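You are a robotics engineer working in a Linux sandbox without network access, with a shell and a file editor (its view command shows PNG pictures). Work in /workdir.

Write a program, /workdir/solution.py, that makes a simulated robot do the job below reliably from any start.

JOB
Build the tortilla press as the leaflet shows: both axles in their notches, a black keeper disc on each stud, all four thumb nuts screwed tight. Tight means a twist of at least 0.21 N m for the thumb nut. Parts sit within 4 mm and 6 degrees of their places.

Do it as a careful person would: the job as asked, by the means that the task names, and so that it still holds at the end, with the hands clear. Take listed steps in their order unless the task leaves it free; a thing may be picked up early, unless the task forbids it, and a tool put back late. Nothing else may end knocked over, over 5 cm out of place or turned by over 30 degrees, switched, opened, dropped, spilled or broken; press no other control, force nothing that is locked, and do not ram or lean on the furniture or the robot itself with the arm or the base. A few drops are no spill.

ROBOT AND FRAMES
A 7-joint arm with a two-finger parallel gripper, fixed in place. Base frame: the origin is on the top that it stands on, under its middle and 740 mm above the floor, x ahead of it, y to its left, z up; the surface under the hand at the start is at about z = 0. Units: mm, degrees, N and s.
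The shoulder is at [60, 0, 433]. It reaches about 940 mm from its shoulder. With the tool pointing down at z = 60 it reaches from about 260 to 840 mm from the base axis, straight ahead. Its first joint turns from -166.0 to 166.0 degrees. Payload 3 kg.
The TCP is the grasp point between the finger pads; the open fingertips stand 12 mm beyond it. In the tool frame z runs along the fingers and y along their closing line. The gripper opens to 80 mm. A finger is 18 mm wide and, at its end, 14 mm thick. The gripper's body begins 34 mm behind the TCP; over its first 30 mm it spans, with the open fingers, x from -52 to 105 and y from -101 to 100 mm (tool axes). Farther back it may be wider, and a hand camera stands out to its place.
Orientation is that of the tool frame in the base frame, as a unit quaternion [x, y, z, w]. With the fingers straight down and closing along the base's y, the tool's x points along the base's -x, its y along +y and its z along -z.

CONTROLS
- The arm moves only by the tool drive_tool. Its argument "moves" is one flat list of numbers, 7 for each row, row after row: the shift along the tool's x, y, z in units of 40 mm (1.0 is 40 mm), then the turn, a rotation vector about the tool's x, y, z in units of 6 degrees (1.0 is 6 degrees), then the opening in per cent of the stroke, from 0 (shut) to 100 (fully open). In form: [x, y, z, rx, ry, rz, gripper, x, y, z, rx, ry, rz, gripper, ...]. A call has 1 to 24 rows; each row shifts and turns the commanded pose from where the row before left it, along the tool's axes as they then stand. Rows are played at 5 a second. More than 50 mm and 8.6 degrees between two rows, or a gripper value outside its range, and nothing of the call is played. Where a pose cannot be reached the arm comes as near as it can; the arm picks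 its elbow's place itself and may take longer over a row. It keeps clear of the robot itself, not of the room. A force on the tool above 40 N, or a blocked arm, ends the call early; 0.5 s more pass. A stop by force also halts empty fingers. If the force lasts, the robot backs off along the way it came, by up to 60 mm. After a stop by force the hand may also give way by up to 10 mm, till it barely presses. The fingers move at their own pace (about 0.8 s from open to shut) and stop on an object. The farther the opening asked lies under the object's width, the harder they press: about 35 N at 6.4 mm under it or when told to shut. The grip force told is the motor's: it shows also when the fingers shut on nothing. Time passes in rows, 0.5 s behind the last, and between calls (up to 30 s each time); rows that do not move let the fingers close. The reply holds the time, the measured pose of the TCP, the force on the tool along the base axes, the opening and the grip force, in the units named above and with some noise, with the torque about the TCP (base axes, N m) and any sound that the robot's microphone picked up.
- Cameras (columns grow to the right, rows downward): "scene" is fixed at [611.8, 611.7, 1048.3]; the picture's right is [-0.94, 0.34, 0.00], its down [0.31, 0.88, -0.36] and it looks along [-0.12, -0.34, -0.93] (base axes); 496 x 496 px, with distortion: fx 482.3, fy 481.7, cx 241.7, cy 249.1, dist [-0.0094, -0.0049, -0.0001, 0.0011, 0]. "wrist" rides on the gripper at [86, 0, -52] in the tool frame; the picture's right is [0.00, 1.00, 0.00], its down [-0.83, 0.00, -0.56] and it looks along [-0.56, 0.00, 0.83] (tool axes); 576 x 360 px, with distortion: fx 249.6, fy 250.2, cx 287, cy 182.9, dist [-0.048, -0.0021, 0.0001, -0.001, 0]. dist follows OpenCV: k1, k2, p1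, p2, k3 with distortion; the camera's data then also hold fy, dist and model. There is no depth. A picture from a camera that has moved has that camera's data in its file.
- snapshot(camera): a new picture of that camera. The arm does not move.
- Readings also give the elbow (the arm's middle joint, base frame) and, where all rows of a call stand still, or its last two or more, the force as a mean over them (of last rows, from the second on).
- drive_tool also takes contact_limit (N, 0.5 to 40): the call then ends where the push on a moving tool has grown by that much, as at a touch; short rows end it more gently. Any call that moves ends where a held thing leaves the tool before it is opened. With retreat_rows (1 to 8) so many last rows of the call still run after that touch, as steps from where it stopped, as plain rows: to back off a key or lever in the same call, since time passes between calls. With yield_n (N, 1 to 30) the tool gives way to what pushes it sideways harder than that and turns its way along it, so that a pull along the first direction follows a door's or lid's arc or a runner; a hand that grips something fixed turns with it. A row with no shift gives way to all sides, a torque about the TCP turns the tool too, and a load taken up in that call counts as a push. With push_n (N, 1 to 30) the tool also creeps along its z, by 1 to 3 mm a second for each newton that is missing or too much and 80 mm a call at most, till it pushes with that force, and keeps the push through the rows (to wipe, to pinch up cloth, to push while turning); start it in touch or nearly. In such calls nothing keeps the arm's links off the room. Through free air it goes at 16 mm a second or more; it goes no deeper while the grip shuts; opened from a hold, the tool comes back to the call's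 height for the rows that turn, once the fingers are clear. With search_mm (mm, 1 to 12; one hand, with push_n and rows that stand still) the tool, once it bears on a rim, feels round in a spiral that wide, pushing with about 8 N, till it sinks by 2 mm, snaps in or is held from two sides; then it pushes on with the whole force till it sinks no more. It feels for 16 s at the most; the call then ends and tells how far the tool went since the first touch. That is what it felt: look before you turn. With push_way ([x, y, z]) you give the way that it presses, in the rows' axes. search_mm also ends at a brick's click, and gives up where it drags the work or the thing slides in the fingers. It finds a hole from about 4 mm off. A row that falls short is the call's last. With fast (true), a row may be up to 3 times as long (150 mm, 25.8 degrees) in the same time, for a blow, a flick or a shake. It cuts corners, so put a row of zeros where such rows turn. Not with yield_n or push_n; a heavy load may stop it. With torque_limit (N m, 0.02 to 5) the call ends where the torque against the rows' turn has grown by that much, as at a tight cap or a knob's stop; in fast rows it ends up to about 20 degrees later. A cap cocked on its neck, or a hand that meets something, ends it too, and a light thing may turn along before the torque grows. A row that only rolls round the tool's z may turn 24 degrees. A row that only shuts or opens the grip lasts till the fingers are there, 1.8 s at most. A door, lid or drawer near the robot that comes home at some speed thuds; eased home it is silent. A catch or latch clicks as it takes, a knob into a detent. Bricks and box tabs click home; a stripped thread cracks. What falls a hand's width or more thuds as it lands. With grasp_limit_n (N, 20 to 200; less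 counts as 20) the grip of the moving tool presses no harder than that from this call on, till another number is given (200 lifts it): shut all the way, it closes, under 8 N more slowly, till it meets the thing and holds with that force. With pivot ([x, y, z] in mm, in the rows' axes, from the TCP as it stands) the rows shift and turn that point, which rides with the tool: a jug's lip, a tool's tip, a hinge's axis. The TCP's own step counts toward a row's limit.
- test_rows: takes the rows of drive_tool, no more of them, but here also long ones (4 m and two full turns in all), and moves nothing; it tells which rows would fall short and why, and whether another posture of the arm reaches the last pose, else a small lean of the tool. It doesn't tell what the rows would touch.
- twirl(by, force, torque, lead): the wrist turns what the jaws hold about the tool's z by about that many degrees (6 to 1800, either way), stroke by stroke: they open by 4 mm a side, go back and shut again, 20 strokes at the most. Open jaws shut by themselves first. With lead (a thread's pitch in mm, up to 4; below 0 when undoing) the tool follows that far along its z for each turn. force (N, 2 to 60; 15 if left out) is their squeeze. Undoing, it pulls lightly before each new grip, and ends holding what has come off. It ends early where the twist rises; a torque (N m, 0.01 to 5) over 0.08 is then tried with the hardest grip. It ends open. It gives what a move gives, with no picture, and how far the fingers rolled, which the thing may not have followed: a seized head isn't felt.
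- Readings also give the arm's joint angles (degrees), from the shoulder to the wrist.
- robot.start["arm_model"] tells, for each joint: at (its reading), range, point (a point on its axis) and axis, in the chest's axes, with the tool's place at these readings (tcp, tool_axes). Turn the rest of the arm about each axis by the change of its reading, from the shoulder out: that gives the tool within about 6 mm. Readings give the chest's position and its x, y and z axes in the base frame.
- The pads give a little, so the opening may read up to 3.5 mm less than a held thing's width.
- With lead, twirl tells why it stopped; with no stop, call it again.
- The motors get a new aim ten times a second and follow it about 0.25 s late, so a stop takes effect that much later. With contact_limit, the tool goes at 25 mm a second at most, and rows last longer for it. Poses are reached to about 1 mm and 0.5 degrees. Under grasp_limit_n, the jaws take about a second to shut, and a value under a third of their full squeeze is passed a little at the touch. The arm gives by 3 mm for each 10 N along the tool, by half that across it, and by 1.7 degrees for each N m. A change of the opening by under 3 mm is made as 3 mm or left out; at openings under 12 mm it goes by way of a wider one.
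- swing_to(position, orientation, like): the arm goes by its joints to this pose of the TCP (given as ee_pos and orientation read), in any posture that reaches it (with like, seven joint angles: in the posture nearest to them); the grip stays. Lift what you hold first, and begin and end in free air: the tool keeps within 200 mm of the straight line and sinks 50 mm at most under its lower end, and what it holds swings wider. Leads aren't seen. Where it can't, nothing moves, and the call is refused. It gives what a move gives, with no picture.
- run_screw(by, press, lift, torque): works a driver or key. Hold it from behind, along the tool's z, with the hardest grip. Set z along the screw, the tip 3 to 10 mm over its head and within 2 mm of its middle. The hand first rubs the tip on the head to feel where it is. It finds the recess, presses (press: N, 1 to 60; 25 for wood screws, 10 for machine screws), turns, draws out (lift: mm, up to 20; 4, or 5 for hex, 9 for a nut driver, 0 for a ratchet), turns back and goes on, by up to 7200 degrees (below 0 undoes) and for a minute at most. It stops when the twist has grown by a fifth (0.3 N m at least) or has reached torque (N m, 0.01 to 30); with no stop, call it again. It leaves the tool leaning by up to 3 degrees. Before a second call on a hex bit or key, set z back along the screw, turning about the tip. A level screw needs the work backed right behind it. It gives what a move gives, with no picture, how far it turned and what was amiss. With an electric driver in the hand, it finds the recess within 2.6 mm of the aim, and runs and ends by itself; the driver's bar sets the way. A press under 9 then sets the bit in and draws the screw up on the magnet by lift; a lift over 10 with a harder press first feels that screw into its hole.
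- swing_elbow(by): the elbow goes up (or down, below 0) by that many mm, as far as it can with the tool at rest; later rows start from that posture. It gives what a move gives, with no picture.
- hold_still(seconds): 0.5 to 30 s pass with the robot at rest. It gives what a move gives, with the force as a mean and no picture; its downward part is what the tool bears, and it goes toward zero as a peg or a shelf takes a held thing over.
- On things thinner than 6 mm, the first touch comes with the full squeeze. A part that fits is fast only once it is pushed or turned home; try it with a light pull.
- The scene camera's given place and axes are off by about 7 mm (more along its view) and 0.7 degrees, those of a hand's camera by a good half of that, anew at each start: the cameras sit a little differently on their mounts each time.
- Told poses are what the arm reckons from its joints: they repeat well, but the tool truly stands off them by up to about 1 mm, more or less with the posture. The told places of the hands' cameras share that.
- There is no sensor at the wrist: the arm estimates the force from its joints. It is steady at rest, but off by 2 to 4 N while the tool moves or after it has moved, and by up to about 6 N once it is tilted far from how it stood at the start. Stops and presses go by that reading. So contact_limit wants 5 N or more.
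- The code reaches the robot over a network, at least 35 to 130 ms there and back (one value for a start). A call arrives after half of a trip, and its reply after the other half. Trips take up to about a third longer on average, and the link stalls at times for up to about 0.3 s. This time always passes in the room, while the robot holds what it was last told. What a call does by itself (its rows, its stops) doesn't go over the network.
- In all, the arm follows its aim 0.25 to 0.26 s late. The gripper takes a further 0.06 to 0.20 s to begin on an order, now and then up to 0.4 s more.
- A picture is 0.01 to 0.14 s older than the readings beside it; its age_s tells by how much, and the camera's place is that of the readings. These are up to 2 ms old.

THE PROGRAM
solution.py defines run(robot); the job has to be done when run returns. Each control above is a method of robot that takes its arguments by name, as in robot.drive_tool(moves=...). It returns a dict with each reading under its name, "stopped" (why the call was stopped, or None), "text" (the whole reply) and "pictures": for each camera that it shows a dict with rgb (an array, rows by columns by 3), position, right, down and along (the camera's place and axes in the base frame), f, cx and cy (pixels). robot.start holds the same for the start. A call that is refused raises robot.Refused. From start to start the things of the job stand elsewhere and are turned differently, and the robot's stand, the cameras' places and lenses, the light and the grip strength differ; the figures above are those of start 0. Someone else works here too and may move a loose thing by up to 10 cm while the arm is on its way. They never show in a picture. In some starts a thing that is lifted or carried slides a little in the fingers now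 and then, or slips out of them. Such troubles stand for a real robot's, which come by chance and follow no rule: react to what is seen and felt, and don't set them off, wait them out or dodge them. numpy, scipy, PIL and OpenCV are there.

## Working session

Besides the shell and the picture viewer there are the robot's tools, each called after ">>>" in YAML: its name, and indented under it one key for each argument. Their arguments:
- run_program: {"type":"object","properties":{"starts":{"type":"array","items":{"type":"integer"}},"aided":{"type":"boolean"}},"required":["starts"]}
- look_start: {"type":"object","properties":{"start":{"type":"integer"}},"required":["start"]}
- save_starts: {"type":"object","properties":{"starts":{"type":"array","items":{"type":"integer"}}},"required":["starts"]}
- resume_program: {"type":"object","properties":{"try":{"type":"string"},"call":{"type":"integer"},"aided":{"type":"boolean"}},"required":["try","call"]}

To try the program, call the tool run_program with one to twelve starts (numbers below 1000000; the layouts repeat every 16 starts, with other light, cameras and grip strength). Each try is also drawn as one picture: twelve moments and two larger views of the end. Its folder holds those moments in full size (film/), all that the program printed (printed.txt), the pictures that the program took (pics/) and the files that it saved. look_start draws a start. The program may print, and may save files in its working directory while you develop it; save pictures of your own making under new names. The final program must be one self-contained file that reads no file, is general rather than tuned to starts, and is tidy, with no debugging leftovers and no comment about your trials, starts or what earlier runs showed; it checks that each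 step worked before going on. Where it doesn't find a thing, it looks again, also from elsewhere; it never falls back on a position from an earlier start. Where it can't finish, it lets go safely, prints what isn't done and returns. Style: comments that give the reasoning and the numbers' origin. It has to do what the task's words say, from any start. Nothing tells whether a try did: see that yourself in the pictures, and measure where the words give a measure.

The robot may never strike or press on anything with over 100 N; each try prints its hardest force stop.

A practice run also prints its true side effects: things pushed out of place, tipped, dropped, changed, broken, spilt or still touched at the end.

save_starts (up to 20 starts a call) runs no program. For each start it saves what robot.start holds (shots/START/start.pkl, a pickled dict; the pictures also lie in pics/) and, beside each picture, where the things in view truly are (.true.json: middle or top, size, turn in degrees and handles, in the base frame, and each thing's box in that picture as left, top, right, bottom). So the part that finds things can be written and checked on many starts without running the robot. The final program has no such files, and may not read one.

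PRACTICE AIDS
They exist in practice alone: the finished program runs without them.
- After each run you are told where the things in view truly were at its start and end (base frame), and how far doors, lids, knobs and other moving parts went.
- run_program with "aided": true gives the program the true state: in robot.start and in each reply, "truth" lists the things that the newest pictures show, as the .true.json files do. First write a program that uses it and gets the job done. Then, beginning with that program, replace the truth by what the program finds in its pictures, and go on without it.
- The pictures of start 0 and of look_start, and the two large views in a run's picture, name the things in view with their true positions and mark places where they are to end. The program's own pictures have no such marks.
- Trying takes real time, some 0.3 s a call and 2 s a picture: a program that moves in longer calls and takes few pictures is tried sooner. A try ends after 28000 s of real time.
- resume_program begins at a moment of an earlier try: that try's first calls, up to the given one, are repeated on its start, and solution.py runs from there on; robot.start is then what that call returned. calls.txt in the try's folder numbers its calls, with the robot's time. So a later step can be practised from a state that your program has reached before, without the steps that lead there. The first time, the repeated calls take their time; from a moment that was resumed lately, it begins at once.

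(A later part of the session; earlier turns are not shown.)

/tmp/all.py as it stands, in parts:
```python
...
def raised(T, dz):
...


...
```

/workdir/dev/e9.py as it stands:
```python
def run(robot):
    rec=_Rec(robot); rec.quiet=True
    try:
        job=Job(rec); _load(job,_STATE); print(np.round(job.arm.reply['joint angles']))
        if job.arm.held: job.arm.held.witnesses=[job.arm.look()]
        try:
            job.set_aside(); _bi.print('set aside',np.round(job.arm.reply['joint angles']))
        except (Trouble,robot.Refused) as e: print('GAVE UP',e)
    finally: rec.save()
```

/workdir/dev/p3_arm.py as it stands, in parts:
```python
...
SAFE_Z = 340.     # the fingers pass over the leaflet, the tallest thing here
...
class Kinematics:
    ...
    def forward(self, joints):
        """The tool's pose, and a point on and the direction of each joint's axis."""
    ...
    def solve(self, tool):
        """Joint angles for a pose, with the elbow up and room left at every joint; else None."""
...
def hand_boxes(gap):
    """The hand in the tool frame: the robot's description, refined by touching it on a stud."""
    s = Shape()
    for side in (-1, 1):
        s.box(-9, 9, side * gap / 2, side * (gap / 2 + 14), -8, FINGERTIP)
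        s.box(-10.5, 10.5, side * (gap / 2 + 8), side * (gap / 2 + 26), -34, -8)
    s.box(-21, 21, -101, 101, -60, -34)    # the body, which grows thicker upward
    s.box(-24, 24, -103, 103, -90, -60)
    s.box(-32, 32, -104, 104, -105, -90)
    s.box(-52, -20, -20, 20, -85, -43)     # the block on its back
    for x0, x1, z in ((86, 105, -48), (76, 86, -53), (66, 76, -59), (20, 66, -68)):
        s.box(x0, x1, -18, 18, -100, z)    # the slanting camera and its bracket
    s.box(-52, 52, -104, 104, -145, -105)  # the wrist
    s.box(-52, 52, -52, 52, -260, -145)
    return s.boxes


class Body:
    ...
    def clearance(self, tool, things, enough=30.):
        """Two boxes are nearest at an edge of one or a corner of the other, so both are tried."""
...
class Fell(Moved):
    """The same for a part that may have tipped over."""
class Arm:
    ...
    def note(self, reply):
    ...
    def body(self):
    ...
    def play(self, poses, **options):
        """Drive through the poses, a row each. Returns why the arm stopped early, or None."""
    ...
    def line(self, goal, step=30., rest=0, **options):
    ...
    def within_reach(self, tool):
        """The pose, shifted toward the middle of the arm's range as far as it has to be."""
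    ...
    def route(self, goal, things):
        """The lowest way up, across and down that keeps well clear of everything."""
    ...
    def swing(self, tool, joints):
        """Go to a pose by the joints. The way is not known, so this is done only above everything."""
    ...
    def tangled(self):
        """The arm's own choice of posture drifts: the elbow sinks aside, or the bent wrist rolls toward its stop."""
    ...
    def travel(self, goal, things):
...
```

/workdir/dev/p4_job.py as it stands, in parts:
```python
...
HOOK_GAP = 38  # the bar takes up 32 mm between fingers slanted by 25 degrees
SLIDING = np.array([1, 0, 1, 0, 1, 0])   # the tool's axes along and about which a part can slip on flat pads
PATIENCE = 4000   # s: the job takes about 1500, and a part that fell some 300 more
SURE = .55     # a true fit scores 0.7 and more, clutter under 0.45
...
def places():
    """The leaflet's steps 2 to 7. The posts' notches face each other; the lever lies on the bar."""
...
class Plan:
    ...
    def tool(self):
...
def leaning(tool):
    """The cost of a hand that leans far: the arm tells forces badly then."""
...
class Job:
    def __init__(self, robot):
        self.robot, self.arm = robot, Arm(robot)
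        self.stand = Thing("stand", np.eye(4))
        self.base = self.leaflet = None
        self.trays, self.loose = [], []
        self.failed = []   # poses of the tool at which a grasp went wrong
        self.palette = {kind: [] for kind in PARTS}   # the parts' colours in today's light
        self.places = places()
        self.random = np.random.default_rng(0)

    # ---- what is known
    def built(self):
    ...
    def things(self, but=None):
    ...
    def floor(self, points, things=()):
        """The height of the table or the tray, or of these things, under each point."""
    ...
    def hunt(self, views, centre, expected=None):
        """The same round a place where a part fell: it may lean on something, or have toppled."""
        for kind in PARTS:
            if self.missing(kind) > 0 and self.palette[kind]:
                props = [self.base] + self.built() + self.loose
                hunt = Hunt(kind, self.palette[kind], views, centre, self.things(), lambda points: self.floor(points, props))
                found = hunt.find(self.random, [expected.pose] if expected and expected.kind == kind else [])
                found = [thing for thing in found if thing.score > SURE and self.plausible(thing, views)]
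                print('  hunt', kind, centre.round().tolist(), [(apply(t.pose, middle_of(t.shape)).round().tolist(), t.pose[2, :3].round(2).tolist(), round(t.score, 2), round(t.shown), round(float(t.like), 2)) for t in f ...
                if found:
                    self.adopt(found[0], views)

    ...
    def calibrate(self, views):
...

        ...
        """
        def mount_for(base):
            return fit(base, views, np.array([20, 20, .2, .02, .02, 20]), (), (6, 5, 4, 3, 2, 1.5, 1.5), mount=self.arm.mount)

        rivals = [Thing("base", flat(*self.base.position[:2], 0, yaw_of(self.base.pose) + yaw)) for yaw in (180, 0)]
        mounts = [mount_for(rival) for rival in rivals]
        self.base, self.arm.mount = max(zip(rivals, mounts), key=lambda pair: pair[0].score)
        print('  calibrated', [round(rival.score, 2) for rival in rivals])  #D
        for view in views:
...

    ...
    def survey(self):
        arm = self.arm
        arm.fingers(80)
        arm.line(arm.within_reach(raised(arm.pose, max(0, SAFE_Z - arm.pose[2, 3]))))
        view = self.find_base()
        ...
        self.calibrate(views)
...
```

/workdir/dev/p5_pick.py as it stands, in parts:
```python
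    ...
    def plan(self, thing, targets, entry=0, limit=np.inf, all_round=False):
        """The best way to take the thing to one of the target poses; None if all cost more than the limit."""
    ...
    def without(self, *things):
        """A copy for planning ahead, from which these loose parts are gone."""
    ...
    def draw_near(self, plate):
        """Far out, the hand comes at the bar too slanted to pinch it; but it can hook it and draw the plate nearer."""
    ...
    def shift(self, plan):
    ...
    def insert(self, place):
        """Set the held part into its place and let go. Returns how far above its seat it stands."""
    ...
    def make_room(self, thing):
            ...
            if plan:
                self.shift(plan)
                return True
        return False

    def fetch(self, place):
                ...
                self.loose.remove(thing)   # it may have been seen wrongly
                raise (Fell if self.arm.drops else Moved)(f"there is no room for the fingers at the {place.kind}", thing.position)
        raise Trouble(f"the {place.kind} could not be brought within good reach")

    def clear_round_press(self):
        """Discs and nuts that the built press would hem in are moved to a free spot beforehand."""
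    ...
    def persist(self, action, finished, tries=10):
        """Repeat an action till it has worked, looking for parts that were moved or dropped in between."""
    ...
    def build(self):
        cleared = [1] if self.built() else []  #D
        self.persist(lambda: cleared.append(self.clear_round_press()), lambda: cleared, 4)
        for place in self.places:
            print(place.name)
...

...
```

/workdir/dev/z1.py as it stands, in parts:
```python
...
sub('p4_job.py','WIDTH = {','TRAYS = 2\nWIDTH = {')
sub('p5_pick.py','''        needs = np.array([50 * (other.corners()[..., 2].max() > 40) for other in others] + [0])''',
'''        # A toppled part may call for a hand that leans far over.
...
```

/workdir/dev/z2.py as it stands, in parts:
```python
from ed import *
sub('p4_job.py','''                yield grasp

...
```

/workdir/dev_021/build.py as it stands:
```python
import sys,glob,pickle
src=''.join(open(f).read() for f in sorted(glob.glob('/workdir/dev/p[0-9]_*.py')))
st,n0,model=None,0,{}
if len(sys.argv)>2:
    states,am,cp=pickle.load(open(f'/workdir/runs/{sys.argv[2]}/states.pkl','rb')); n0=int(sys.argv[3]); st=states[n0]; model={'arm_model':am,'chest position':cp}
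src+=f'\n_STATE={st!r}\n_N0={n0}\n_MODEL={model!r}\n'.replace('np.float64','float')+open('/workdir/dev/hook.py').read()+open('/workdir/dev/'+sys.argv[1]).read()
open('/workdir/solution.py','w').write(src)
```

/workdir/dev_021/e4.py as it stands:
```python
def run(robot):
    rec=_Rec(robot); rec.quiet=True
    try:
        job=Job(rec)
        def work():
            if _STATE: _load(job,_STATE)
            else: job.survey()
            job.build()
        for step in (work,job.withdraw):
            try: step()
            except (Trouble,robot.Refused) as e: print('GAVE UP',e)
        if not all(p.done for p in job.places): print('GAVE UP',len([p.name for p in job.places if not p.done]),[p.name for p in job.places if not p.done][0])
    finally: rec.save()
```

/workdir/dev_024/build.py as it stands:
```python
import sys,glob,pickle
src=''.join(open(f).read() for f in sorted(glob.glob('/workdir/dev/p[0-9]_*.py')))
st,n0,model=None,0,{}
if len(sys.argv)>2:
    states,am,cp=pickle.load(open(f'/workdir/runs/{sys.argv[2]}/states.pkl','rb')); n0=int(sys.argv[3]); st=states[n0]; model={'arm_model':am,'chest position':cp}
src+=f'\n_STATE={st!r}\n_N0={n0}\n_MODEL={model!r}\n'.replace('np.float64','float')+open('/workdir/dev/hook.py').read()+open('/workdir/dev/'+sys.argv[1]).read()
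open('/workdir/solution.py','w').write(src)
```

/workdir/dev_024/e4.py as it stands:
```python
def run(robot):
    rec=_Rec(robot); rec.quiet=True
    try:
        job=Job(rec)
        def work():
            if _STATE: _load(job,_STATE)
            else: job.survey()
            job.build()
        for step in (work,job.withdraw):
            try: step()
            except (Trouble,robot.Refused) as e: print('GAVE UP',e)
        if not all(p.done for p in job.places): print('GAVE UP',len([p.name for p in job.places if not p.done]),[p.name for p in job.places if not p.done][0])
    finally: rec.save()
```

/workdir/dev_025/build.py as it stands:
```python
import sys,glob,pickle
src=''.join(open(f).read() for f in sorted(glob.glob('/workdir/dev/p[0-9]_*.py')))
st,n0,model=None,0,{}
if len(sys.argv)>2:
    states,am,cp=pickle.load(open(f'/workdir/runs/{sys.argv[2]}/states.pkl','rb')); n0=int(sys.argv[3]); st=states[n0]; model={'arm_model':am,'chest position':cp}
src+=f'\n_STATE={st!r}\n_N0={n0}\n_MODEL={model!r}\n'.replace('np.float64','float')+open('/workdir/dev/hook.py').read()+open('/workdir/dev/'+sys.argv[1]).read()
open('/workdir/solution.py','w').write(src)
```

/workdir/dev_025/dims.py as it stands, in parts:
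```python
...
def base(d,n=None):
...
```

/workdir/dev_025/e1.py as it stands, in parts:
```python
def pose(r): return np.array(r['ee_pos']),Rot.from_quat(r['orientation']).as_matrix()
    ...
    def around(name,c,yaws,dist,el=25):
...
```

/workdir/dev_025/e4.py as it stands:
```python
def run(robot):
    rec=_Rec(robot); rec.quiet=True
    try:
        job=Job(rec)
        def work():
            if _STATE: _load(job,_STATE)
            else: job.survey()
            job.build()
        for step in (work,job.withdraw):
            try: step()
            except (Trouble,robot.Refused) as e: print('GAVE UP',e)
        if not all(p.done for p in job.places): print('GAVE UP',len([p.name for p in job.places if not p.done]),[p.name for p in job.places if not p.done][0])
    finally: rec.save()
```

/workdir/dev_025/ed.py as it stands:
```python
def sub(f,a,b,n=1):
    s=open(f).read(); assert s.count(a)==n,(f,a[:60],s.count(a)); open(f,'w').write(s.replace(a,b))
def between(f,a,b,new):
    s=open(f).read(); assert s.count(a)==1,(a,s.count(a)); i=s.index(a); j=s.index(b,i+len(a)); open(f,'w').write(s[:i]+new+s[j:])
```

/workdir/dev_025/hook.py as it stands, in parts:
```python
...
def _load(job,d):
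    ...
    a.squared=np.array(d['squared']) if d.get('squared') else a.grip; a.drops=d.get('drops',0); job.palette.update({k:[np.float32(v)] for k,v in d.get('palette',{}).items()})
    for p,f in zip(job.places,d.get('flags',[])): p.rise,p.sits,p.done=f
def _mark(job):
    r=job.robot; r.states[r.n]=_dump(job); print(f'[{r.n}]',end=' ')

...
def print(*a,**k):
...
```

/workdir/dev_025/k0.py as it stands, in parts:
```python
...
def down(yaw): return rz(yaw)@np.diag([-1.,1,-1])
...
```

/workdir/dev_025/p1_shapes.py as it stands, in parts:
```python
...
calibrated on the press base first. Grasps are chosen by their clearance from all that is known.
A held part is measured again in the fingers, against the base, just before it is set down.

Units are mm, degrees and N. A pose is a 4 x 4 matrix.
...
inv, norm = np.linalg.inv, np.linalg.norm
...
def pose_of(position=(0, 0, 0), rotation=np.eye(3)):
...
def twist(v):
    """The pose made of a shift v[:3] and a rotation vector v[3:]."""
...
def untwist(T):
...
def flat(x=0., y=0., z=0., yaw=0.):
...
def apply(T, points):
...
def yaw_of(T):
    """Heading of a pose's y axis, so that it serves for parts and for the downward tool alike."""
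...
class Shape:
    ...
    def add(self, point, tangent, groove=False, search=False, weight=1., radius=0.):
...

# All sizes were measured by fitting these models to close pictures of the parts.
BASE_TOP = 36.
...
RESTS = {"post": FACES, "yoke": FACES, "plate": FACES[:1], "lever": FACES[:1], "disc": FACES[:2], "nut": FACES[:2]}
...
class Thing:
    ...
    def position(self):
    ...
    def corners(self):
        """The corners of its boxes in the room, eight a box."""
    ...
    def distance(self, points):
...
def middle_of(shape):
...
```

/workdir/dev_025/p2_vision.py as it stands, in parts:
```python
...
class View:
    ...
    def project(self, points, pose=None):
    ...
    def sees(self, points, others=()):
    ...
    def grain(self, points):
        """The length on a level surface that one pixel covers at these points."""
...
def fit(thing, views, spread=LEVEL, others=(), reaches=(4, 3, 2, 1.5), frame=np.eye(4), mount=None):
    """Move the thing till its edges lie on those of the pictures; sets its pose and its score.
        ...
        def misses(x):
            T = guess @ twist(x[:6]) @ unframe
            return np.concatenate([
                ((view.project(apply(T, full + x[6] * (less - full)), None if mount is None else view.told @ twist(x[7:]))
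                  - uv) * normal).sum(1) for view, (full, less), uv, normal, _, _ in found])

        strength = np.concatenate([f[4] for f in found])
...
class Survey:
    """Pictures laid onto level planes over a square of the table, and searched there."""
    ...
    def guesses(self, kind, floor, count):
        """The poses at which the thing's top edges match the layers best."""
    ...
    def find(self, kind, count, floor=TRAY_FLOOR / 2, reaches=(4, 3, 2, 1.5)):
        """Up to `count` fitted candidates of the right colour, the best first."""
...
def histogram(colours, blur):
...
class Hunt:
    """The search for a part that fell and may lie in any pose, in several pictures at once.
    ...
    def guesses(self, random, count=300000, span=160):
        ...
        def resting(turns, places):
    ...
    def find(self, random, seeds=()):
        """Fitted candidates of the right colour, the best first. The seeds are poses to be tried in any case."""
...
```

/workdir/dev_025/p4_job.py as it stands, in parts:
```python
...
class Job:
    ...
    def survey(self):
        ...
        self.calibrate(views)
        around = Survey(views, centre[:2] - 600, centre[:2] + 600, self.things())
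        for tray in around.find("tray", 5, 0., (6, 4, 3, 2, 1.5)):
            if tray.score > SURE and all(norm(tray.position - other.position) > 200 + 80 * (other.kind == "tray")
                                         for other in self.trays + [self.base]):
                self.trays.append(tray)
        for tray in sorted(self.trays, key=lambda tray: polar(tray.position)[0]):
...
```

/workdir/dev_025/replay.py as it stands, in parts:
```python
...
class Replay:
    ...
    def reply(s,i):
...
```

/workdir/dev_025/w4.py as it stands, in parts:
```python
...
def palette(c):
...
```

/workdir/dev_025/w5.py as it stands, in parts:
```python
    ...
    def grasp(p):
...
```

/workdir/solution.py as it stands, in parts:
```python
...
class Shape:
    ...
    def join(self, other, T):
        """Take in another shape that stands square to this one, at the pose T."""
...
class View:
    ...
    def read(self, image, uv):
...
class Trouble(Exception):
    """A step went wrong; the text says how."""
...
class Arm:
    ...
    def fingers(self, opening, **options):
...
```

```bash
cd /workdir/dev; export OMP_NUM_THREADS=1 OPENBLAS_NUM_THREADS=1; cat ../runs/027_start71/debug.txt | cut -c1-200;  python y4.py 027_start71 | cut -c1-250 | tail -32
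```

```text
[ -98.   52.   31.   85. -161.  -33.   64.]
  grip [-1.1, -0.2, 2.0, 0.2, -0.2, -0.5] 0.62 47 45.8
  untangled [-106.0, 36.0, 41.0, 94.0, -162.0, -33.0, 72.0]
  untangled [-106.0, 36.0, 41.0, 94.0, -162.0, -33.0, 72.0]
  untangled [-108.0, 36.0, 44.0, 94.0, -164.0, -33.0, 75.0]
  untangled [-108.0, 36.0, 44.0, 94.0, -164.0, -33.0, 75.0]
  untangled [-108.0, 35.0, 44.0, 94.0, -163.0, -33.0, 75.0]
  untangled [-108.0, 35.0, 44.0, 94.0, -163.0, -33.0, 75.0]
GAVE UP the arm did not get there (None)
0 start 0 [350, -554, 224] tilt 38 roll 83 [-98, 52, 31, 85, -161, -33, 64]  SHORT
1 snapshot
2 snapshot
3 drive 13 [350, -552, 244] tilt 38 roll 83 [-100, 50, 34, 86, -163, -33, 67]  SHORT
4 drive 12 [349, -550, 256] tilt 39 roll 82 [-100, 48, 34, 88, -162, -32, 67]  SHORT
5 drive 12 [349, -549, 266] tilt 39 roll 82 [-100, 46, 34, 88, -162, -33, 67]  SHORT
6 drive 12 [350, -547, 284] tilt 39 roll 82 [-102, 44, 37, 90, -164, -33, 70]  SHORT
7 drive 11 [350, -546, 294] tilt 40 roll 81 [-103, 43, 38, 90, -163, -33, 70]  SHORT
8 drive 11 [349, -544, 304] tilt 40 roll 82 [-103, 42, 38, 91, -162, -33, 69]  SHORT
9 drive 11 [350, -543, 319] tilt 40 roll 81 [-104, 40, 38, 92, -161, -33, 70]  SHORT
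10 drive 10 [351, -542, 328] tilt 41 roll 81 [-105, 39, 41, 93, -163, -32, 72]  SHORT
11 drive 10 [350, -540, 337] tilt 41 roll 81 [-105, 38, 40, 93, -163, -33, 72]  SHORT
12 drive 10 [351, -539, 347] tilt 41 roll 80 [-106, 36, 41, 94, -162, -33, 72]  SHORT
13 ({'position': [319.1026959715252, -754.8012260115586, 439.6358606373292], 'like': [-105.6, 36.0, 40.6, 93.6, 0.0, 15.0, -89.80000000000001], 'orientation': [-0.08063086777877539, 0.9132302446062851, -0.3200374246835661, 0.238925156271785]}, ('it f
14 ({'position': [350.552910232543, -539.0796557837394, 380.0], 'like': [-61.678034994178184, 13.686552634547631, 0.0, 108.32852727209698, -0.005867151620558585, 57.98569070294884, -80.45886292104032], 'orientation': [-0.16318814064214582, 0.98659496
15 drive 14 [350, -542, 346] tilt 42 roll 80 [-106, 37, 41, 93, -161, -33, 72]  SHORT
16 drive 9 [350, -541, 356] tilt 42 roll 80 [-108, 36, 44, 94, -164, -33, 75]  SHORT
17 ({'position': [321.1490094250889, -754.2599594186363, 454.2791400065067], 'like': [-107.9, 36.1, 43.7, 93.5, 0.0, 15.0, -89.49999999999999], 'orientation': [-0.07560706669035253, 0.9079815495191176, -0.3243688390086445, 0.2542399132306468]}, ('it 
18 ({'position': [350.75291023254294, -540.9796557837394, 380.0], 'like': [-61.74579656317998, 13.981710042765362, 0.0, 107.90892670768228, -0.005881358110727349, 58.110131174577965, -79.59860982319094], 'orientation': [-0.15519306936824132, 0.987884
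19 drive 15 [350, -542, 355] tilt 42 roll 79 [-108, 36, 43, 93, -164, -33, 75]  SHORT
20 drive 10 [350, -541, 366] tilt 42 roll 79 [-108, 35, 44, 94, -163, -33, 75]  SHORT
21 ({'position': [317.3140332370806, -754.3525179874384, 464.5062271551524], 'like': [-108.4, 35.1, 43.9, 93.7, 0.0, 15.0, -88.20000000000002], 'orientation': [-0.06583332623139841, 0.9072069509711691, -0.32833971392281547, 0.2546263017207546]}, ('it
22 ({'position': [349.9529102325429, -541.6796557837393, 380.0], 'like': [-61.842487729594275, 14.021698649553763, 0.0, 107.85199508275055, -0.005883138034928799, 58.127073530291895, -78.96761803958634], 'orientation': [-0.14891670035355134, 0.988849
23 drive 15 [349, -543, 366] tilt 43 roll 78 [-109, 36, 44, 94, -162, -33, 74]  SHORT
```

```bash
cd /workdir/dev; export OMP_NUM_THREADS=1 OPENBLAS_NUM_THREADS=1; cat > z4.py <<'E'
from ed import *
between('p3_arm.py','    def swing(self, tool, joints):','    def travel(self','''    def tangled(self):
        """The arm's own choice of posture drifts: the elbow sinks aside, or the bent wrist rolls toward its stop."""
        elbow, roll, bend = np.abs(self.reply["joint angles"])[[2, 4, 5]]
        return elbow > (70 if self.held else 35) or roll > 100 and bend > 20

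    def untangle(self, things):
        """Bring the arm back into its plain posture. The way of a swing is not known, so it is made high up."""
        for _ in range(12):   # with a joint at its stop, each call gains only a little height
            top = self.within_reach(raised(self.pose, max(0, SAFE_Z + 40 - self.pose[2, 3])))
            if self.play(self.route(top, things)) or self.pose[2, 3] > SAFE_Z:
                break
        joints = np.array(self.reply["joint angles"])
        if abs(joints[4]) > 90 and self.pose[2, 3] > SAFE_Z:   # bend the wrist the right way, then roll it back
            bent = np.r_[joints[:5], max(joints[5], 30), joints[6]]
            unrolled = np.r_[joints[:4], 0, bent[5], np.clip(joints[4] + joints[6], -190, 100)]
            way = [self.kinematics.forward(j)[0] for j in np.r_[np.linspace(joints, bent, 12), np.linspace(bent, unrolled, 30)]]
            self.play([raised(T, max(0, self.pose[2, 3] - T[2, 3])) for T in way])
            print('  led round', np.round(self.reply['joint angles']).tolist())  #D
        joints = self.kinematics.solve(self.pose)
        if joints is not None and self.pose[2, 3] > SAFE_Z:
            with contextlib.suppress(self.robot.Refused):   # nothing has moved then
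                self.note(self.robot.swing_to(position=self.pose[:3, 3].tolist(), like=joints.tolist(),
                                              orientation=Rotation.from_matrix(self.pose[:3, :3]).as_quat().tolist()))
            print('  untangled', np.round(self.reply['joint angles']).tolist())  #D

''')
E
python z4.py; python build.py e9.py 025_start71 151
```

```text
(no output)
```

>>> resume_program:
  try: "025_start71"
  call: 151

```text
start 71: the program ran to its end; ended at 334 s after 15 calls; force stops 0; side effects: none; picture: runs/028_start71/film.png
truly, at the start (base frame, mm): press base middle [376.0, -430.0, 59.0], turned 90.0 degrees; hinge yoke middle [272.0, -729.0, 17.0], turned 174.0 degrees; top plate middle [428.0, -747.0, 26.0], turned 169.0 degrees; lever post middle [242.0, -215.0, 36.0], turned -114.0 degrees; lever post middle [334.0, -248.0, 36.0], turned -73.0 degrees; press lever middle [367.0, -24.0, 15.0], turned -179.0 degrees; keeper disc middle [562.0, -260.0, 5.0], turned 6.0 degrees; keeper disc middle [336.0, -154.0, 9.0], turned 91.0 degrees; keeper disc middle [531.0, -387.0, 5.0], turned 45.0 degrees; keeper disc middle [408.0, -154.0, 9.0], turned 91.0 degrees; thumb nut middle [239.0, -409.0, 8.0], turned 146.0 degrees; thumb nut middle [551.0, -482.0, 8.0], turned 81.0 degrees; thumb nut middle [549.0, -120.0, 8.0], turned -155.0 degrees; thumb nut middle [371.0, -84.0, 12.0], turned 91.0 degrees; tortilla press leaflet middle [90.0, -389.0, 133.0], turned 90.0 degrees; large parts tray middle [387.0, -741.0, 5.0], turned 84.0 degrees
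truly, at the end (base frame, mm): press base middle [376.0, -430.0, 59.0], turned 90.0 degrees; hinge yoke middle [376.0, -533.0, 49.0], turned 90.0 degrees; top plate middle [375.0, -447.0, 58.0], turned 90.0 degrees; lever post middle [238.0, -812.0, 39.0], turned -84.0 degrees; lever post middle [413.0, -326.0, 64.0], turned -90.0 degrees; press lever middle [367.0, -24.0, 15.0], turned -179.0 degrees; keeper disc middle [562.0, -260.0, 5.0], turned 6.0 degrees; keeper disc middle [336.0, -154.0, 9.0], turned 91.0 degrees; keeper disc middle [542.0, -389.0, 5.0], turned 45.0 degrees; keeper disc middle [408.0, -154.0, 9.0], turned 91.0 degrees; thumb nut middle [239.0, -409.0, 8.0], turned 146.0 degrees; thumb nut middle [551.0, -482.0, 8.0], turned 81.0 degrees; thumb nut middle [549.0, -120.0, 8.0], turned -155.0 degrees; thumb nut middle [371.0, -84.0, 12.0], turned 91.0 degrees; large parts tray middle [387.0, -741.0, 5.0], turned 84.0 degrees
GAVE UP the post slipped out of the fingers
```

```bash
cd /workdir/dev; export OMP_NUM_THREADS=1 OPENBLAS_NUM_THREADS=1; cat ../runs/028_start71/debug.txt | cut -c1-200;  python y4.py 028_start71 | cut -c1-150 | tail -n +12 | head -16
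```

```text
[ -98.   52.   31.   85. -161.  -33.   64.]
  grip [-0.4, 0.2, 0.7, 0.2, 0.0, -0.3] 0.59 47 45.8
  stop stopped in row 15: the held thing left the tool; the commanded pose is now the measured one 8.6
GAVE UP the post slipped out of the fingers
11 drive 5 [351, -540, 337] tilt 41 roll 80 [-106, 38, 42, 93, -164, -33, 73]  SHORT
12 drive 5 [351, -539, 347] tilt 41 roll 81 [-106, 37, 42, 93, -163, -33, 73]  SHORT
13 drive 24 [311, -756, 432] tilt 80 roll 62 [-116, 43, 55, 94, -153, 34, 53] stopped in row 15: the held thing left the tool; t 
14 hold_ 0 [311, -756, 432] tilt 80 roll 62 [-116, 43, 55, 94, -153, 34, 53]  
```

```bash
cd /workdir/dev; export OMP_NUM_THREADS=1 OPENBLAS_NUM_THREADS=1; sed -i 's/np.linspace(joints, bent, 12), np.linspace(bent, unrolled, 30)/np.linspace(joints, bent, 24), np.linspace(bent, unrolled, 48)/' p3_arm.py; python build.py e9.py 025_start71 151
```

```text
(no output)
```

>>> resume_program:
  try: "025_start71"
  call: 151

```text
start 71: the program ran to its end; ended at 378 s after 30 calls; force stops 0; side effects: none; picture: runs/029_start71/film.png
truly, at the start (base frame, mm): press base middle [376.0, -430.0, 59.0], turned 90.0 degrees; hinge yoke middle [272.0, -729.0, 17.0], turned 174.0 degrees; top plate middle [428.0, -747.0, 26.0], turned 169.0 degrees; lever post middle [242.0, -215.0, 36.0], turned -114.0 degrees; lever post middle [334.0, -248.0, 36.0], turned -73.0 degrees; press lever middle [367.0, -24.0, 15.0], turned -179.0 degrees; keeper disc middle [562.0, -260.0, 5.0], turned 6.0 degrees; keeper disc middle [336.0, -154.0, 9.0], turned 91.0 degrees; keeper disc middle [531.0, -387.0, 5.0], turned 45.0 degrees; keeper disc middle [408.0, -154.0, 9.0], turned 91.0 degrees; thumb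 nut middle [239.0, -409.0, 8.0], turned 146.0 degrees; thumb nut middle [551.0, -482.0, 8.0], turned 81.0 degrees; thumb nut middle [549.0, -120.0, 8.0], turned -155.0 degrees; thumb nut middle [371.0, -84.0, 12.0], turned 91.0 degrees; tortilla press leaflet middle [90.0, -389.0, 133.0], turned 90.0 degrees; large parts tray middle [387.0, -741.0, 5.0], turned 84.0 degrees
truly, at the end (base frame, mm): press base middle [376.0, -430.0, 59.0], turned 90.0 degrees; hinge yoke middle [376.0, -533.0, 49.0], turned 90.0 degrees; top plate middle [375.0, -447.0, 58.0], turned 90.0 degrees; lever post middle [296.0, -676.0, 36.0], turned 0.0 degrees; lever post middle [413.0, -326.0, 64.0], turned -90.0 degrees; press lever middle [367.0, -24.0, 15.0], turned -179.0 degrees; keeper disc middle [562.0, -260.0, 5.0], turned 6.0 degrees; keeper disc middle [336.0, -154.0, 9.0], turned 91.0 degrees; keeper disc middle [542.0, -389.0, 5.0], turned 45.0 degrees; keeper disc middle [408.0, -154.0, 9.0], turned 91.0 degrees; thumb nut middle [239.0, -409.0, 8.0], turned 146.0 degrees; thumb nut middle [551.0, -482.0, 8.0], turned 81.0 degrees; thumb nut middle [549.0, -120.0, 8.0], turned -155.0 degrees; thumb nut middle [371.0, -84.0, 12.0], turned 91.0 degrees; large parts tray middle [387.0, -741.0, 5.0], turned 84.0 degrees; tortilla press leaflet middle [90.0, -389.0, 133.0], turned 90.0 degrees
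set aside [-45.  52. -36.  83.  43.  59.  69.]
```

```bash
cd /workdir/dev; export OMP_NUM_THREADS=1 OPENBLAS_NUM_THREADS=1; cat ../runs/029_start71/debug.txt | cut -c1-200;  python y4.py 029_start71 | cut -c1-150 | tail -n +12 | head -16
```

```text
[ -98.   52.   31.   85. -161.  -33.   64.]
  grip [-0.4, 0.2, 0.7, 0.2, 0.0, -0.3] 0.59 47 45.8
  led round [-126.0, 62.0, 75.0, 90.0, -53.0, 42.0, -61.0]
  untangled [-72.0, 30.0, -0.0, 91.0, 38.0, 36.0, -111.0]
  grip [0.2, -0.1, 0.3, 0.0, 0.0, 0.0] 0.78 2 45.7
  stop stopped in row 14: the force on the tool changed by as much as was asked; the commanded pose now lie 45.7
  lowered [-0.1, -0.5, -0.1, 0.1, 0.1, -0.1] h 0.1 [-1.5, 2.7, 0.3]
  hunt post [299.0, -675.0, 8.0] [([298.0, -675.0, 35.0], [-0.0, -0.0, 1.0], 0.8, 561, 0.83), ([298.0, -675.0, 36.0], [-0.0, -0.0, -1.0], 0.8, 392, 0.83), ([298.0, -676.0, 36.0], [0.0, -0.02, -1.0], 0
11 drive 5 [351, -540, 338] tilt 41 roll 80 [-106, 38, 41, 92, -164, -33, 73]  SHORT
12 drive 5 [351, -539, 347] tilt 41 roll 80 [-106, 36, 41, 94, -163, -33, 73]  SHORT
13 drive 24 [316, -755, 433] tilt 84 roll 64 [-118, 45, 57, 94, -163, 33, 60]  
14 drive 24 [304, -744, 402] tilt 48 roll 65 [-113, 41, 52, 93, -90, 35, -6]  
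15 drive 24 [330, -721, 394] tilt 36 roll 83 [-126, 62, 75, 90, -53, 42, -61]  
16 swing 0 [330, -720, 395] tilt 36 roll 83 [-72, 30, 0, 91, 38, 36, -111]  
17 drive 16 [315, -677, 100] tilt 49 roll 70 [-83, 60, 8, 82, 62, 48, -127]  
18 snapshot
19 drive 8 [314, -676, 70] tilt 49 roll 70 [-83, 64, 8, 79, 62, 47, -129]  
20 drive 14 [313, -676, 62] tilt 49 roll 70 [-83, 65, 8, 78, 62, 47, -129] stopped in row 14: the force on the tool changed b 
21 drive 2 [313, -676, 62] tilt 49 roll 70 [-83, 65, 8, 78, 62, 47, -129]  
22 drive 4 [294, -676, 78] tilt 49 roll 71 [-85, 62, 8, 81, 62, 49, -129]  
23 drive 18 [275, -624, 211] tilt 5 roll 6 [-45, 38, -28, 105, 27, 39, -23]  
24 snapshot
25 drive 18 [233, -724, 210] tilt 10 roll 113 [-75, 53, -5, 69, 14, 63, -122]  
26 snapshot
```

```bash
cd /workdir/dev; export OMP_NUM_THREADS=1 OPENBLAS_NUM_THREADS=1; cat > z5.py <<'E'
from ed import *
sub('p4_job.py','''        arm = self.arm
        arm.fingers(80)
''','''        """Find everything on the table, starting afresh."""
        arm = self.arm
        self.base = self.leaflet = None
        arm.fingers(80)
''')
sub('p5_pick.py','''        cleared = [1] if self.built() else []  #D
        self.persist(lambda: cleared.append(self.clear_round_press()), lambda: cleared, 4)
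''','''        self.persist(self.survey, lambda: self.trays, 2)
        if not self.leaflet:
            raise Trouble("the bench could not be surveyed")
        self.persist(self.clear_round_press, lambda: self.cleared, 4)
''')
sub('p5_pick.py','''                self.shift(plan)

    def put(''','''                self.shift(plan)
        self.cleared = True

    def put(''')
sub('p4_job.py','''        self.places = places()
        self.random''','''        self.places = places()
        self.cleared = False   # whether the small parts are out of the press's way
        self.random''')
sub('hook.py',"    for p,f in zip(job.places,d.get('flags',[])): p.rise,p.sits,p.done=f\n","    for p,f in zip(job.places,d.get('flags',[])): p.rise,p.sits,p.done=f\n    job.cleared=bool(job.built())\n")
sub('e4.py',"            else: job.survey()\n","")
sub('e8.py',"            else: job.survey()\n","            else: job.survey()\n")
E
python z5.py; cat > final.py <<'E'
import glob,re,sys
src=''.join(open(f).read() for f in sorted(glob.glob('/workdir/dev/p[0-9]_*.py')))
src=''.join(l for l in src.splitlines(True) if not l.rstrip().endswith('#D'))
src=src.rstrip('\n')+'''


def run(robot):
    job = Job(robot)
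    for step in (job.build, job.withdraw):
        try:
            step()
        except (Trouble, robot.Refused) as trouble:
            print("Stopped:", trouble)
    undone = [place.name for place in job.places if not place.done]
    print(f"Not done: {', '.join(undone)}." if undone else "The press is built and its nuts are tight.")
'''
open(sys.argv[1] if len(sys.argv)>1 else '/workdir/solution.py','w').write(src)
compile(src,'s','exec')
E
python final.py; awk 'length>120{print FILENAME":"FNR": "length}' /workdir/solution.py | wc -l; for f in p[1-5]_*.py; do awk 'length>120 && !/#D$/{print FILENAME":"FNR":"$0}' $f; done; python -m pyflakes /workdir/solution.py
```

```text
36
p1_shapes.py:244:        s.add(np.c_[96 + 3.9 * np.cos(a), 0 * a + side * 31.8, 11 + 3.9 * np.sin(a)], np.c_[-np.sin(a), 0 * a, np.cos(a)])
p1_shapes.py:307:# The turns by which a part can come to lie on another face, upright first. Discs, nuts and lever are alike on top and below.
p2_vision.py:137:                ((view.project(apply(T, full + x[6] * (less - full)), None if mount is None else view.told @ twist(x[7:]))
p2_vision.py:309:        own, common = histogram(palette, (1, 1, 3)) + 2e-4, histogram([view.smooth[view.free > 0] for view in views], (.7, .7, 1))
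p2_vision.py:328:        near = [edge & ((doubled * np.exp(-2j * np.pi * k / self.BINS)).real < -.75 * abs(doubled)) for k in range(self.BINS)]
p2_vision.py:334:                enter, leave = np.minimum(low / local, high / local).max(2), np.maximum(low / local, high / local).min(2)
p2_vision.py:351:        point, tangent, middle = np.float32(np.insert(point, 3, 1, 1).T), np.float32(shape.tangent[pick].T), middle_of(shape)
p2_vision.py:385:        turns = Rotation.from_euler("xyz", angles, degrees=True).as_matrix() @ random.choice(RESTS[self.kind], count)[:, :3, :3]
p2_vision.py:391:                turns = Rotation.from_rotvec(change[0].reshape(-1, 3) / size).as_matrix() @ poses[:, :3, :3].repeat(tries, 0)
p2_vision.py:407:        twins = [pose_of(middle) @ twist([0, 0, 0, *turn]) @ pose_of(-middle) for turn in turns.get(self.kind, [(0, 0, 0)])]
p2_vision.py:409:            if len(tried) == 8 + len(seeds) or any(norm(untwist(inv(other) @ pose)) < 8 for other in tried[len(seeds):]):
p3_arm.py:202:                raise Fell(f"the {thing.kind} slipped out of the fingers", apply(way[row] @ self.grip, middle_of(thing.shape)))
p3_arm.py:337:            way = [self.kinematics.forward(j)[0] for j in np.r_[np.linspace(joints, bent, 24), np.linspace(bent, unrolled, 48)]]
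p4_job.py:92:    for (x, y, z, tips, yaw, width, cost), tip, slant, swivel in itertools.product(spots, range(-40, 41, 10), slants, swivels):
p4_job.py:134:    for y, yaw, tip, slant in itertools.product((-24, -12, 0, 12, 24), (90, -90), range(-40, 41, 10), range(-30, 31, 5)):
p4_job.py:172:    leans = {"post": (15,), "yoke": (20, 35), "disc": (20, 40), "nut": (20, 35)}.get(thing.kind, ()) if thing.witnesses else ()
p4_job.py:234:        level = Thing(thing.kind, flat(*thing.position[:2], self.floor(thing.position[None], [self.base] + self.built())[0], yaw_of(thing.pose)))
p4_job.py:245:        if thing.kind == "lever" and not np.any([view.sees(apply(thing.pose, thing.shape.face * 1.2)) for view in views], 0).all():
p4_job.py:273:                hunt = Hunt(kind, self.palette[kind], views, centre, self.things(), lambda points: self.floor(points, props))
p4_job.py:323:        """Three pictures of a place from well apart, never quite the same. Near the robot the camera has to look inward."""
p4_job.py:334:        spots = [apply(self.base.pose, np.array([x, y, 0.])) for x, y in itertools.product(range(-800, 801, 160), repeat=2)]
p4_job.py:347:                self.hunt(sorted((view for view in views if view.sees(spot[None])[0]), key=lambda view: view.grain(spot))[:3], spot)
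p4_job.py:372:            found = Survey(views, centre[:2] - 600, centre[:2] + 600, self.things()).find("leaflet", 40, 0., (8, 5, 3, 2, 1.5))
p4_job.py:385:            return fit(base, views, np.array([20, 20, .2, .02, .02, 20]), (), (6, 5, 4, 3, 2, 1.5, 1.5), mount=self.arm.mount)
p4_job.py:397:        for tray in Survey(views, centre[:2] - 600, centre[:2] + 600, self.things()).find("tray", 5, 0., (6, 4, 3, 2, 1.5)):
p4_job.py:398:            apart = all(norm(tray.position - other.position) > 200 + 80 * (other.kind == "tray") for other in self.trays + [self.base])
p5_pick.py:22:        return clearance if clearance < -2 else min(clearance, *(body.clearance(tool @ flat(z=-back), others) for back in (12, 30)))
p5_pick.py:38:        return best[0] + leaning(tool) + 15 * sum(norm(untwist(inv(failed) @ tool)) < 12 for failed in self.failed), best[1]
p5_pick.py:104:        needs = np.array([100 if other.witnesses else 50 * (other.corners()[..., 2].max() > 40) for other in others] + [0])
p5_pick.py:112:            least_gap, least_room = (cv2.erode(a, foot, borderType=cv2.BORDER_CONSTANT, borderValue=0).ravel() for a in (gap, room))
p5_pick.py:171:        arm.line(arm.within_reach(raised(arm.pose, lift)) if lift > 25 else raised(arm.pose, lift), 6, 1, contact_limit=25)
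p5_pick.py:228:        tries += [(twist([x, 0, z, 0, turn, 0]) @ expected, square, wide) for turn in (0, 8, -8, 16, -16, 25, -25, 35, -35)
p5_pick.py:230:        tries += [(twist([0, 0, 0, a, 0, b]) @ expected, wedged, wide) for a, b in itertools.product((0, 6, -6), repeat=2)]
p5_pick.py:488:        near = sorted((other for other in self.loose if other is not thing), key=lambda other: other.distance(corners).min())
p5_pick.py:505:            if place.kind == "plate" and (not plan or plan.grasp.slant > 12) and not thing.witnesses and self.draw_near(thing):
p5_pick.py:517:                raise (Fell if self.arm.drops else Moved)(f"there is no room for the fingers at the {place.kind}", thing.position)
python3.13: No module named pyflakes
```

```bash
cd /workdir/dev; export OMP_NUM_THREADS=1 OPENBLAS_NUM_THREADS=1; cat > z6.py <<'E'
from ed import *
f='p1_shapes.py'
sub(f,'''        s.add(np.c_[96 + 3.9 * np.cos(a), 0 * a + side * 31.8, 11 + 3.9 * np.sin(a)], np.c_[-np.sin(a), 0 * a, np.cos(a)])
''','''        s.add(np.c_[96 + 3.9 * np.cos(a), 0 * a + side * 31.8, 11 + 3.9 * np.sin(a)],
              np.c_[-np.sin(a), 0 * a, np.cos(a)])
''')
sub(f,'''# The turns by which a part can come to lie on another face, upright first. Discs, nuts and lever are alike on top and below.
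''','''# The turns by which a part can come to lie on another face, upright first.
# Discs, nuts and the lever are alike on top and below.
''')
sub(f,'''# All sizes were measured by fitting these models to close pictures of the parts.''','''# All sizes come from fitting these models to close pictures of the parts.''')
sub(f,'''A held part is measured again in the fingers, against the base, just before it is set down.
''','''A held part is measured again in the fingers, against the base, just before it is set down, and
looked at once more in its place. A part that was moved or fell is searched for and taken anew.
''')
f='p2_vision.py'
sub(f,'''            return np.concatenate([
                ((view.project(apply(T, full + x[6] * (less - full)), None if mount is None else view.told @ twist(x[7:]))
                  - uv) * normal).sum(1) for view, (full, less), uv, normal, _, _ in found])
''','''            cameras = [view.pose if mount is None else view.told @ twist(x[7:]) for view, *_ in found]
            return np.concatenate([((view.project(apply(T, full + x[6] * (less - full)), camera) - uv) * normal).sum(1)
                                   for camera, (view, (full, less), uv, normal, _, _) in zip(cameras, found)])
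''')
sub(f,'''        own, common = histogram(palette, (1, 1, 3)) + 2e-4, histogram([view.smooth[view.free > 0] for view in views], (.7, .7, 1))
''','''        own = histogram(palette, (1, 1, 3)) + 2e-4
        common = histogram([view.smooth[view.free > 0] for view in views], (.7, .7, 1))
''')
sub(f,'''        near = [edge & ((doubled * np.exp(-2j * np.pi * k / self.BINS)).real < -.75 * abs(doubled)) for k in range(self.BINS)]
''','''        ways = np.exp(-2j * np.pi * np.arange(self.BINS) / self.BINS).tolist()
        near = [edge & ((doubled * way).real < -.75 * abs(doubled)) for way in ways]
''')
sub(f,'''                enter, leave = np.minimum(low / local, high / local).max(2), np.maximum(low / local, high / local).min(2)
''','''                a, b = low / local, high / local
                enter, leave = np.minimum(a, b).max(2), np.maximum(a, b).min(2)
''')
sub(f,'''        point, tangent, middle = np.float32(np.insert(point, 3, 1, 1).T), np.float32(shape.tangent[pick].T), middle_of(shape)
''','''        point, tangent = np.float32(np.insert(point, 3, 1, 1).T), np.float32(shape.tangent[pick].T)
        middle = middle_of(shape)
''')
sub(f,'''        turns = Rotation.from_euler("xyz", angles, degrees=True).as_matrix() @ random.choice(RESTS[self.kind], count)[:, :3, :3]
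''','''        faces = random.choice(RESTS[self.kind], count)[:, :3, :3]
        turns = Rotation.from_euler("xyz", angles, degrees=True).as_matrix() @ faces
''')
sub(f,'''                turns = Rotation.from_rotvec(change[0].reshape(-1, 3) / size).as_matrix() @ poses[:, :3, :3].repeat(tries, 0)
                moved = resting(turns, (poses[:, :3] @ [*middle, 1]).repeat(tries, 0) + change[1].reshape(-1, 3))
''','''                copies = poses[:, :3].repeat(tries, 0)
                turns = Rotation.from_rotvec(change[0].reshape(-1, 3) / size).as_matrix() @ copies[..., :3]
                moved = resting(turns, copies @ [*middle, 1] + change[1].reshape(-1, 3))
''')
sub(f,'''        twins = [pose_of(middle) @ twist([0, 0, 0, *turn]) @ pose_of(-middle) for turn in turns.get(self.kind, [(0, 0, 0)])]
        for pose in [*seeds, *self.guesses(random)]:
            if len(tried) == 8 + len(seeds) or any(norm(untwist(inv(other) @ pose)) < 8 for other in tried[len(seeds):]):
''','''        twins = [pose_of(middle) @ twist([0, 0, 0, *turn]) @ pose_of(-middle)
                 for turn in turns.get(self.kind, [(0, 0, 0)])]
        for pose in [*seeds, *self.guesses(random)]:
            drawn = tried[len(seeds):]
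            if len(drawn) == 8 or any(norm(untwist(inv(other) @ pose)) < 8 for other in drawn):
''')
f='p3_arm.py'
sub(f,'''                raise Fell(f"the {thing.kind} slipped out of the fingers", apply(way[row] @ self.grip, middle_of(thing.shape)))
''','''                where = apply(way[row] @ self.grip, middle_of(thing.shape))
                raise Fell(f"the {thing.kind} slipped out of the fingers", where)
''')
sub(f,'''            way = [self.kinematics.forward(j)[0] for j in np.r_[np.linspace(joints, bent, 24), np.linspace(bent, unrolled, 48)]]
''','''            postures = np.r_[np.linspace(joints, bent, 24), np.linspace(bent, unrolled, 48)]
            way = [self.kinematics.forward(posture)[0] for posture in postures]
''')
sub(f,'''"""The hand in the tool frame: the robot's description, refined by touching it on a stud."""''','''"""The hand in the tool frame: the robot's description, with the body's taper as measured by touch."""''')
f='p4_job.py'
sub(f,'''    for (x, y, z, tips, yaw, width, cost), tip, slant, swivel in itertools.product(spots, range(-40, 41, 10), slants, swivels):
''','''    for (x, y, z, tips, yaw, width, cost), tip, slant, swivel in itertools.product(spots, TIPS, slants, swivels):
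''')
sub(f,'''itertools.product((-24, -12, 0, 12, 24), (90, -90), range(-40, 41, 10), range(-30, 31, 5))''','''itertools.product((-24, -12, 0, 12, 24), (90, -90), TIPS, range(-30, 31, 5))''')
sub(f,'''SLIDING = ''','''TIPS = range(-40, 41, 10)   # how far the hand may tip about its closing line
SLIDING = ''')
sub(f,'''    leans = {"post": (15,), "yoke": (20, 35), "disc": (20, 40), "nut": (20, 35)}.get(thing.kind, ()) if thing.witnesses else ()
''','''    safe = {"post": (15,), "yoke": (20, 35), "disc": (20, 40), "nut": (20, 35)}   # well short of tipping over
    leans = safe.get(thing.kind, ()) if thing.witnesses else ()
''')
sub(f,'''        level = Thing(thing.kind, flat(*thing.position[:2], self.floor(thing.position[None], [self.base] + self.built())[0], yaw_of(thing.pose)))
''','''        z = self.floor(thing.position[None], [self.base] + self.built())[0]
        level = Thing(thing.kind, flat(*thing.position[:2], z, yaw_of(thing.pose)))
''')
sub(f,'''        if thing.kind == "lever" and not np.any([view.sees(apply(thing.pose, thing.shape.face * 1.2)) for view in views], 0).all():
''','''        extent = apply(thing.pose, thing.shape.face * 1.2)
        if thing.kind == "lever" and not np.any([view.sees(extent) for view in views], 0).all():
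''')
sub(f,'''                props = [self.base] + self.built() + self.loose
                hunt = Hunt(kind, self.palette[kind], views, centre, self.things(), lambda points: self.floor(points, props))
''','''                floor = functools.partial(self.floor, things=[self.base] + self.built() + self.loose)
                hunt = Hunt(kind, self.palette[kind], views, centre, self.things(), floor)
''')
sub(f,'''        """Three pictures of a place from well apart, never quite the same. Near the robot the camera has to look inward."""
''','''        """Three pictures of a place from well apart, never quite the same. Near the robot they look inward."""
''')
sub(f,'''        spots = [apply(self.base.pose, np.array([x, y, 0.])) for x, y in itertools.product(range(-800, 801, 160), repeat=2)]
''','''        ticks = range(-800, 801, 160)
        spots = [apply(self.base.pose, np.array([x, y, 0.])) for x in ticks for y in ticks]
''')
sub(f,'''                self.hunt(sorted((view for view in views if view.sees(spot[None])[0]), key=lambda view: view.grain(spot))[:3], spot)
''','''                showing = [view for view in views if view.sees(spot[None])[0]]
                self.hunt(sorted(showing, key=lambda view: view.grain(spot))[:3], spot)
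''')
sub(f,'''            found = Survey(views, centre[:2] - 600, centre[:2] + 600, self.things()).find("leaflet", 40, 0., (8, 5, 3, 2, 1.5))
''','''            around = Survey(views, centre[:2] - 600, centre[:2] + 600, self.things())
            found = around.find("leaflet", 40, 0., (8, 5, 3, 2, 1.5))
''')
sub(f,'''        def mount_for(base):
            return fit(base, views, np.array([20, 20, .2, .02, .02, 20]), (), (6, 5, 4, 3, 2, 1.5, 1.5), mount=self.arm.mount)

''','''        spread, reaches = np.array([20, 20, .2, .02, .02, 20]), (6, 5, 4, 3, 2, 1.5, 1.5)
''')
sub(f,'''        mounts = [mount_for(rival) for rival in rivals]
''','''        mounts = [fit(rival, views, spread, (), reaches, mount=self.arm.mount) for rival in rivals]
''')
sub(f,'''        for tray in Survey(views, centre[:2] - 600, centre[:2] + 600, self.things()).find("tray", 5, 0., (6, 4, 3, 2, 1.5)):
            apart = all(norm(tray.position - other.position) > 200 + 80 * (other.kind == "tray") for other in self.trays + [self.base])
''','''        around = Survey(views, centre[:2] - 600, centre[:2] + 600, self.things())
        for tray in around.find("tray", 5, 0., (6, 4, 3, 2, 1.5)):
            apart = (norm(tray.position - centre) > 200
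                     and all(norm(tray.position - other.position) > 280 for other in self.trays))
''')
sub(f,'''PATIENCE = 4000   # s: the job takes about 1500, and a part that fell some 300 more''','''PATIENCE = 4000   # s: well over twice what the job takes, so that no hopeless search goes on for ever''')
f='p5_pick.py'
sub(f,'''        return clearance if clearance < -2 else min(clearance, *(body.clearance(tool @ flat(z=-back), others) for back in (12, 30)))
''','''        if clearance < -2:
            return clearance
        return min(clearance, *(body.clearance(tool @ flat(z=-back), others) for back in (12, 30)))
''')
sub(f,'''        return best[0] + leaning(tool) + 15 * sum(norm(untwist(inv(failed) @ tool)) < 12 for failed in self.failed), best[1]
''','''        failures = sum(norm(untwist(inv(failed) @ tool)) < 12 for failed in self.failed)
        return best[0] + leaning(tool) + 15 * failures, best[1]
''')
sub(f,'''        needs = np.array([100 if other.witnesses else 50 * (other.corners()[..., 2].max() > 40) for other in others] + [0])
''','''        needs = np.array([100 if other.witnesses else 50 * (other.corners()[..., 2].max() > 40)
                          for other in others] + [0])
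''')
sub(f,'''            least_gap, least_room = (cv2.erode(a, foot, borderType=cv2.BORDER_CONSTANT, borderValue=0).ravel() for a in (gap, room))
''','''            least_gap, least_room = (cv2.erode(a, foot, borderType=cv2.BORDER_CONSTANT, borderValue=0).ravel()
                                     for a in (gap, room))
''')
sub(f,'''        arm.line(arm.within_reach(raised(arm.pose, lift)) if lift > 25 else raised(arm.pose, lift), 6, 1, contact_limit=25)
''','''        above = raised(arm.pose, lift)
        arm.line(arm.within_reach(above) if lift > 25 else above, 6, 1, contact_limit=25)
''')
sub(f,'''        tries += [(twist([x, 0, z, 0, turn, 0]) @ expected, square, wide) for turn in (0, 8, -8, 16, -16, 25, -25, 35, -35)
                  for x, z in ((0, 2), (0, 5), (6, 0), (-6, 0))]
        tries += [(twist([0, 0, 0, a, 0, b]) @ expected, wedged, wide) for a, b in itertools.product((0, 6, -6), repeat=2)]
''','''        tries += [(twist([x, 0, z, 0, turn, 0]) @ expected, square, wide)
                  for turn in (0, 8, -8, 16, -16, 25, -25, 35, -35) for x, z in ((0, 2), (0, 5), (6, 0), (-6, 0))]
        tries += [(twist([0, 0, 0, a, 0, b]) @ expected, wedged, wide) for a in (0, 6, -6) for b in (0, 6, -6)]
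''')
sub(f,'''        near = sorted((other for other in self.loose if other is not thing), key=lambda other: other.distance(corners).min())
''','''        near = sorted(self.without(thing).loose, key=lambda other: other.distance(corners).min())
''')
sub(f,'''            if place.kind == "plate" and (not plan or plan.grasp.slant > 12) and not thing.witnesses and self.draw_near(thing):
''','''            slanted = not plan or plan.grasp.slant > 12
            if place.kind == "plate" and slanted and not thing.witnesses and self.draw_near(thing):
''')
sub(f,'''                raise (Fell if self.arm.drops else Moved)(f"there is no room for the fingers at the {place.kind}", thing.position)
''','''                lost = Fell if self.arm.drops else Moved
                raise lost(f"there is no room for the fingers at the {place.kind}", thing.position)
''')
E
python z6.py; python final.py; awk 'length>120{print FILENAME":"FNR": "length}' /workdir/solution.py; wc /workdir/solution.py; grep -n "#D\|_mark\|print(" /workdir/solution.py; cat > y5.py <<'E'
from x6 import *
for name in sys.argv[1:]:
    U,job=survey(name); t0=time.time()
    job.view_from=(lambda P:(lambda target,z,roll,tip=0:P(target,z,roll)))(lambda target,z,roll,U=U,job=job,used=[]:pick(U,job,used,target,z,roll))
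    def pick(U,job,used,target,z,roll):
        ks=[k for k in sorted(U.V)[:22] if k not in used]
        k=ks[0] if z!=300 else min(ks,key=lambda k:abs(U.V[k].tool[2,3]-300)+norm(U.V[k].tool[:2,3]-target[:2]))
        used.append(k); v=U.V[k]; v.pose=v.told@twist(job.arm.mount); return v
    job.survey(); print(name,len(job.loose),yaw_of(job.base.pose).round(),round(time.time()-t0))
E
python y5.py 025_start65 025_start77 023_start33; python w5.py 3 10
```

```text
  2202  15035 117024 /workdir/solution.py
2155:                print("   ", trouble)
2175:            print(place.name)
2200:            print("Stopped:", trouble)
2202:    print(f"Not done: {', '.join(undone)}." if undone else "The press is built and its nuts are tight.")
  calibrated [0.91, 0.61]
  calibrated [0.61, 0.91]
  tray [840.0, 374.0, 0.0] 0.64
  tray [221.0, 376.0, 0.0] 0.77
025_start65 13 179.0 23
  calibrated [0.31, 0.81]
  calibrated [0.58, 0.83]
  tray [787.0, 317.0, -0.0] 0.74
  tray [120.0, 315.0, -0.0] 0.7
025_start77 12 -175.0 24
  calibrated [0.61, 0.91]
  calibrated [0.6, 0.92]
  tray [840.0, 377.0, 0.0] 0.86
  tray [221.0, 376.0, -0.0] 0.79
023_start33 11 179.0 21
3 post [303 308  24] [ 1.  -0.2  0. ] s0.63 w3 post120(t13 c13) ->[176, 342] up[1. 0. 0.] t5 post15(t45 c14) ->[310, 213] up[0. 0. 1.] t45 post3(t0 c30) 7+59s
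10 lever [ 519 -254   19] [-0.  0.  1.] s0.75 w3 lever19(t3 c6) ->[387, -682] up[0. 0. 1.] t5 lever10(t0 c30) 7+3s
```

```bash
cd /workdir/dev; export OMP_NUM_THREADS=1 OPENBLAS_NUM_THREADS=1; python build.py e4.py; rm -rf ../dev_030; cp -r ../dev ../dev_030; df -h /workdir | tail -1
```

```text
/dev/vda        252G  6.2G   76G   8% /
```

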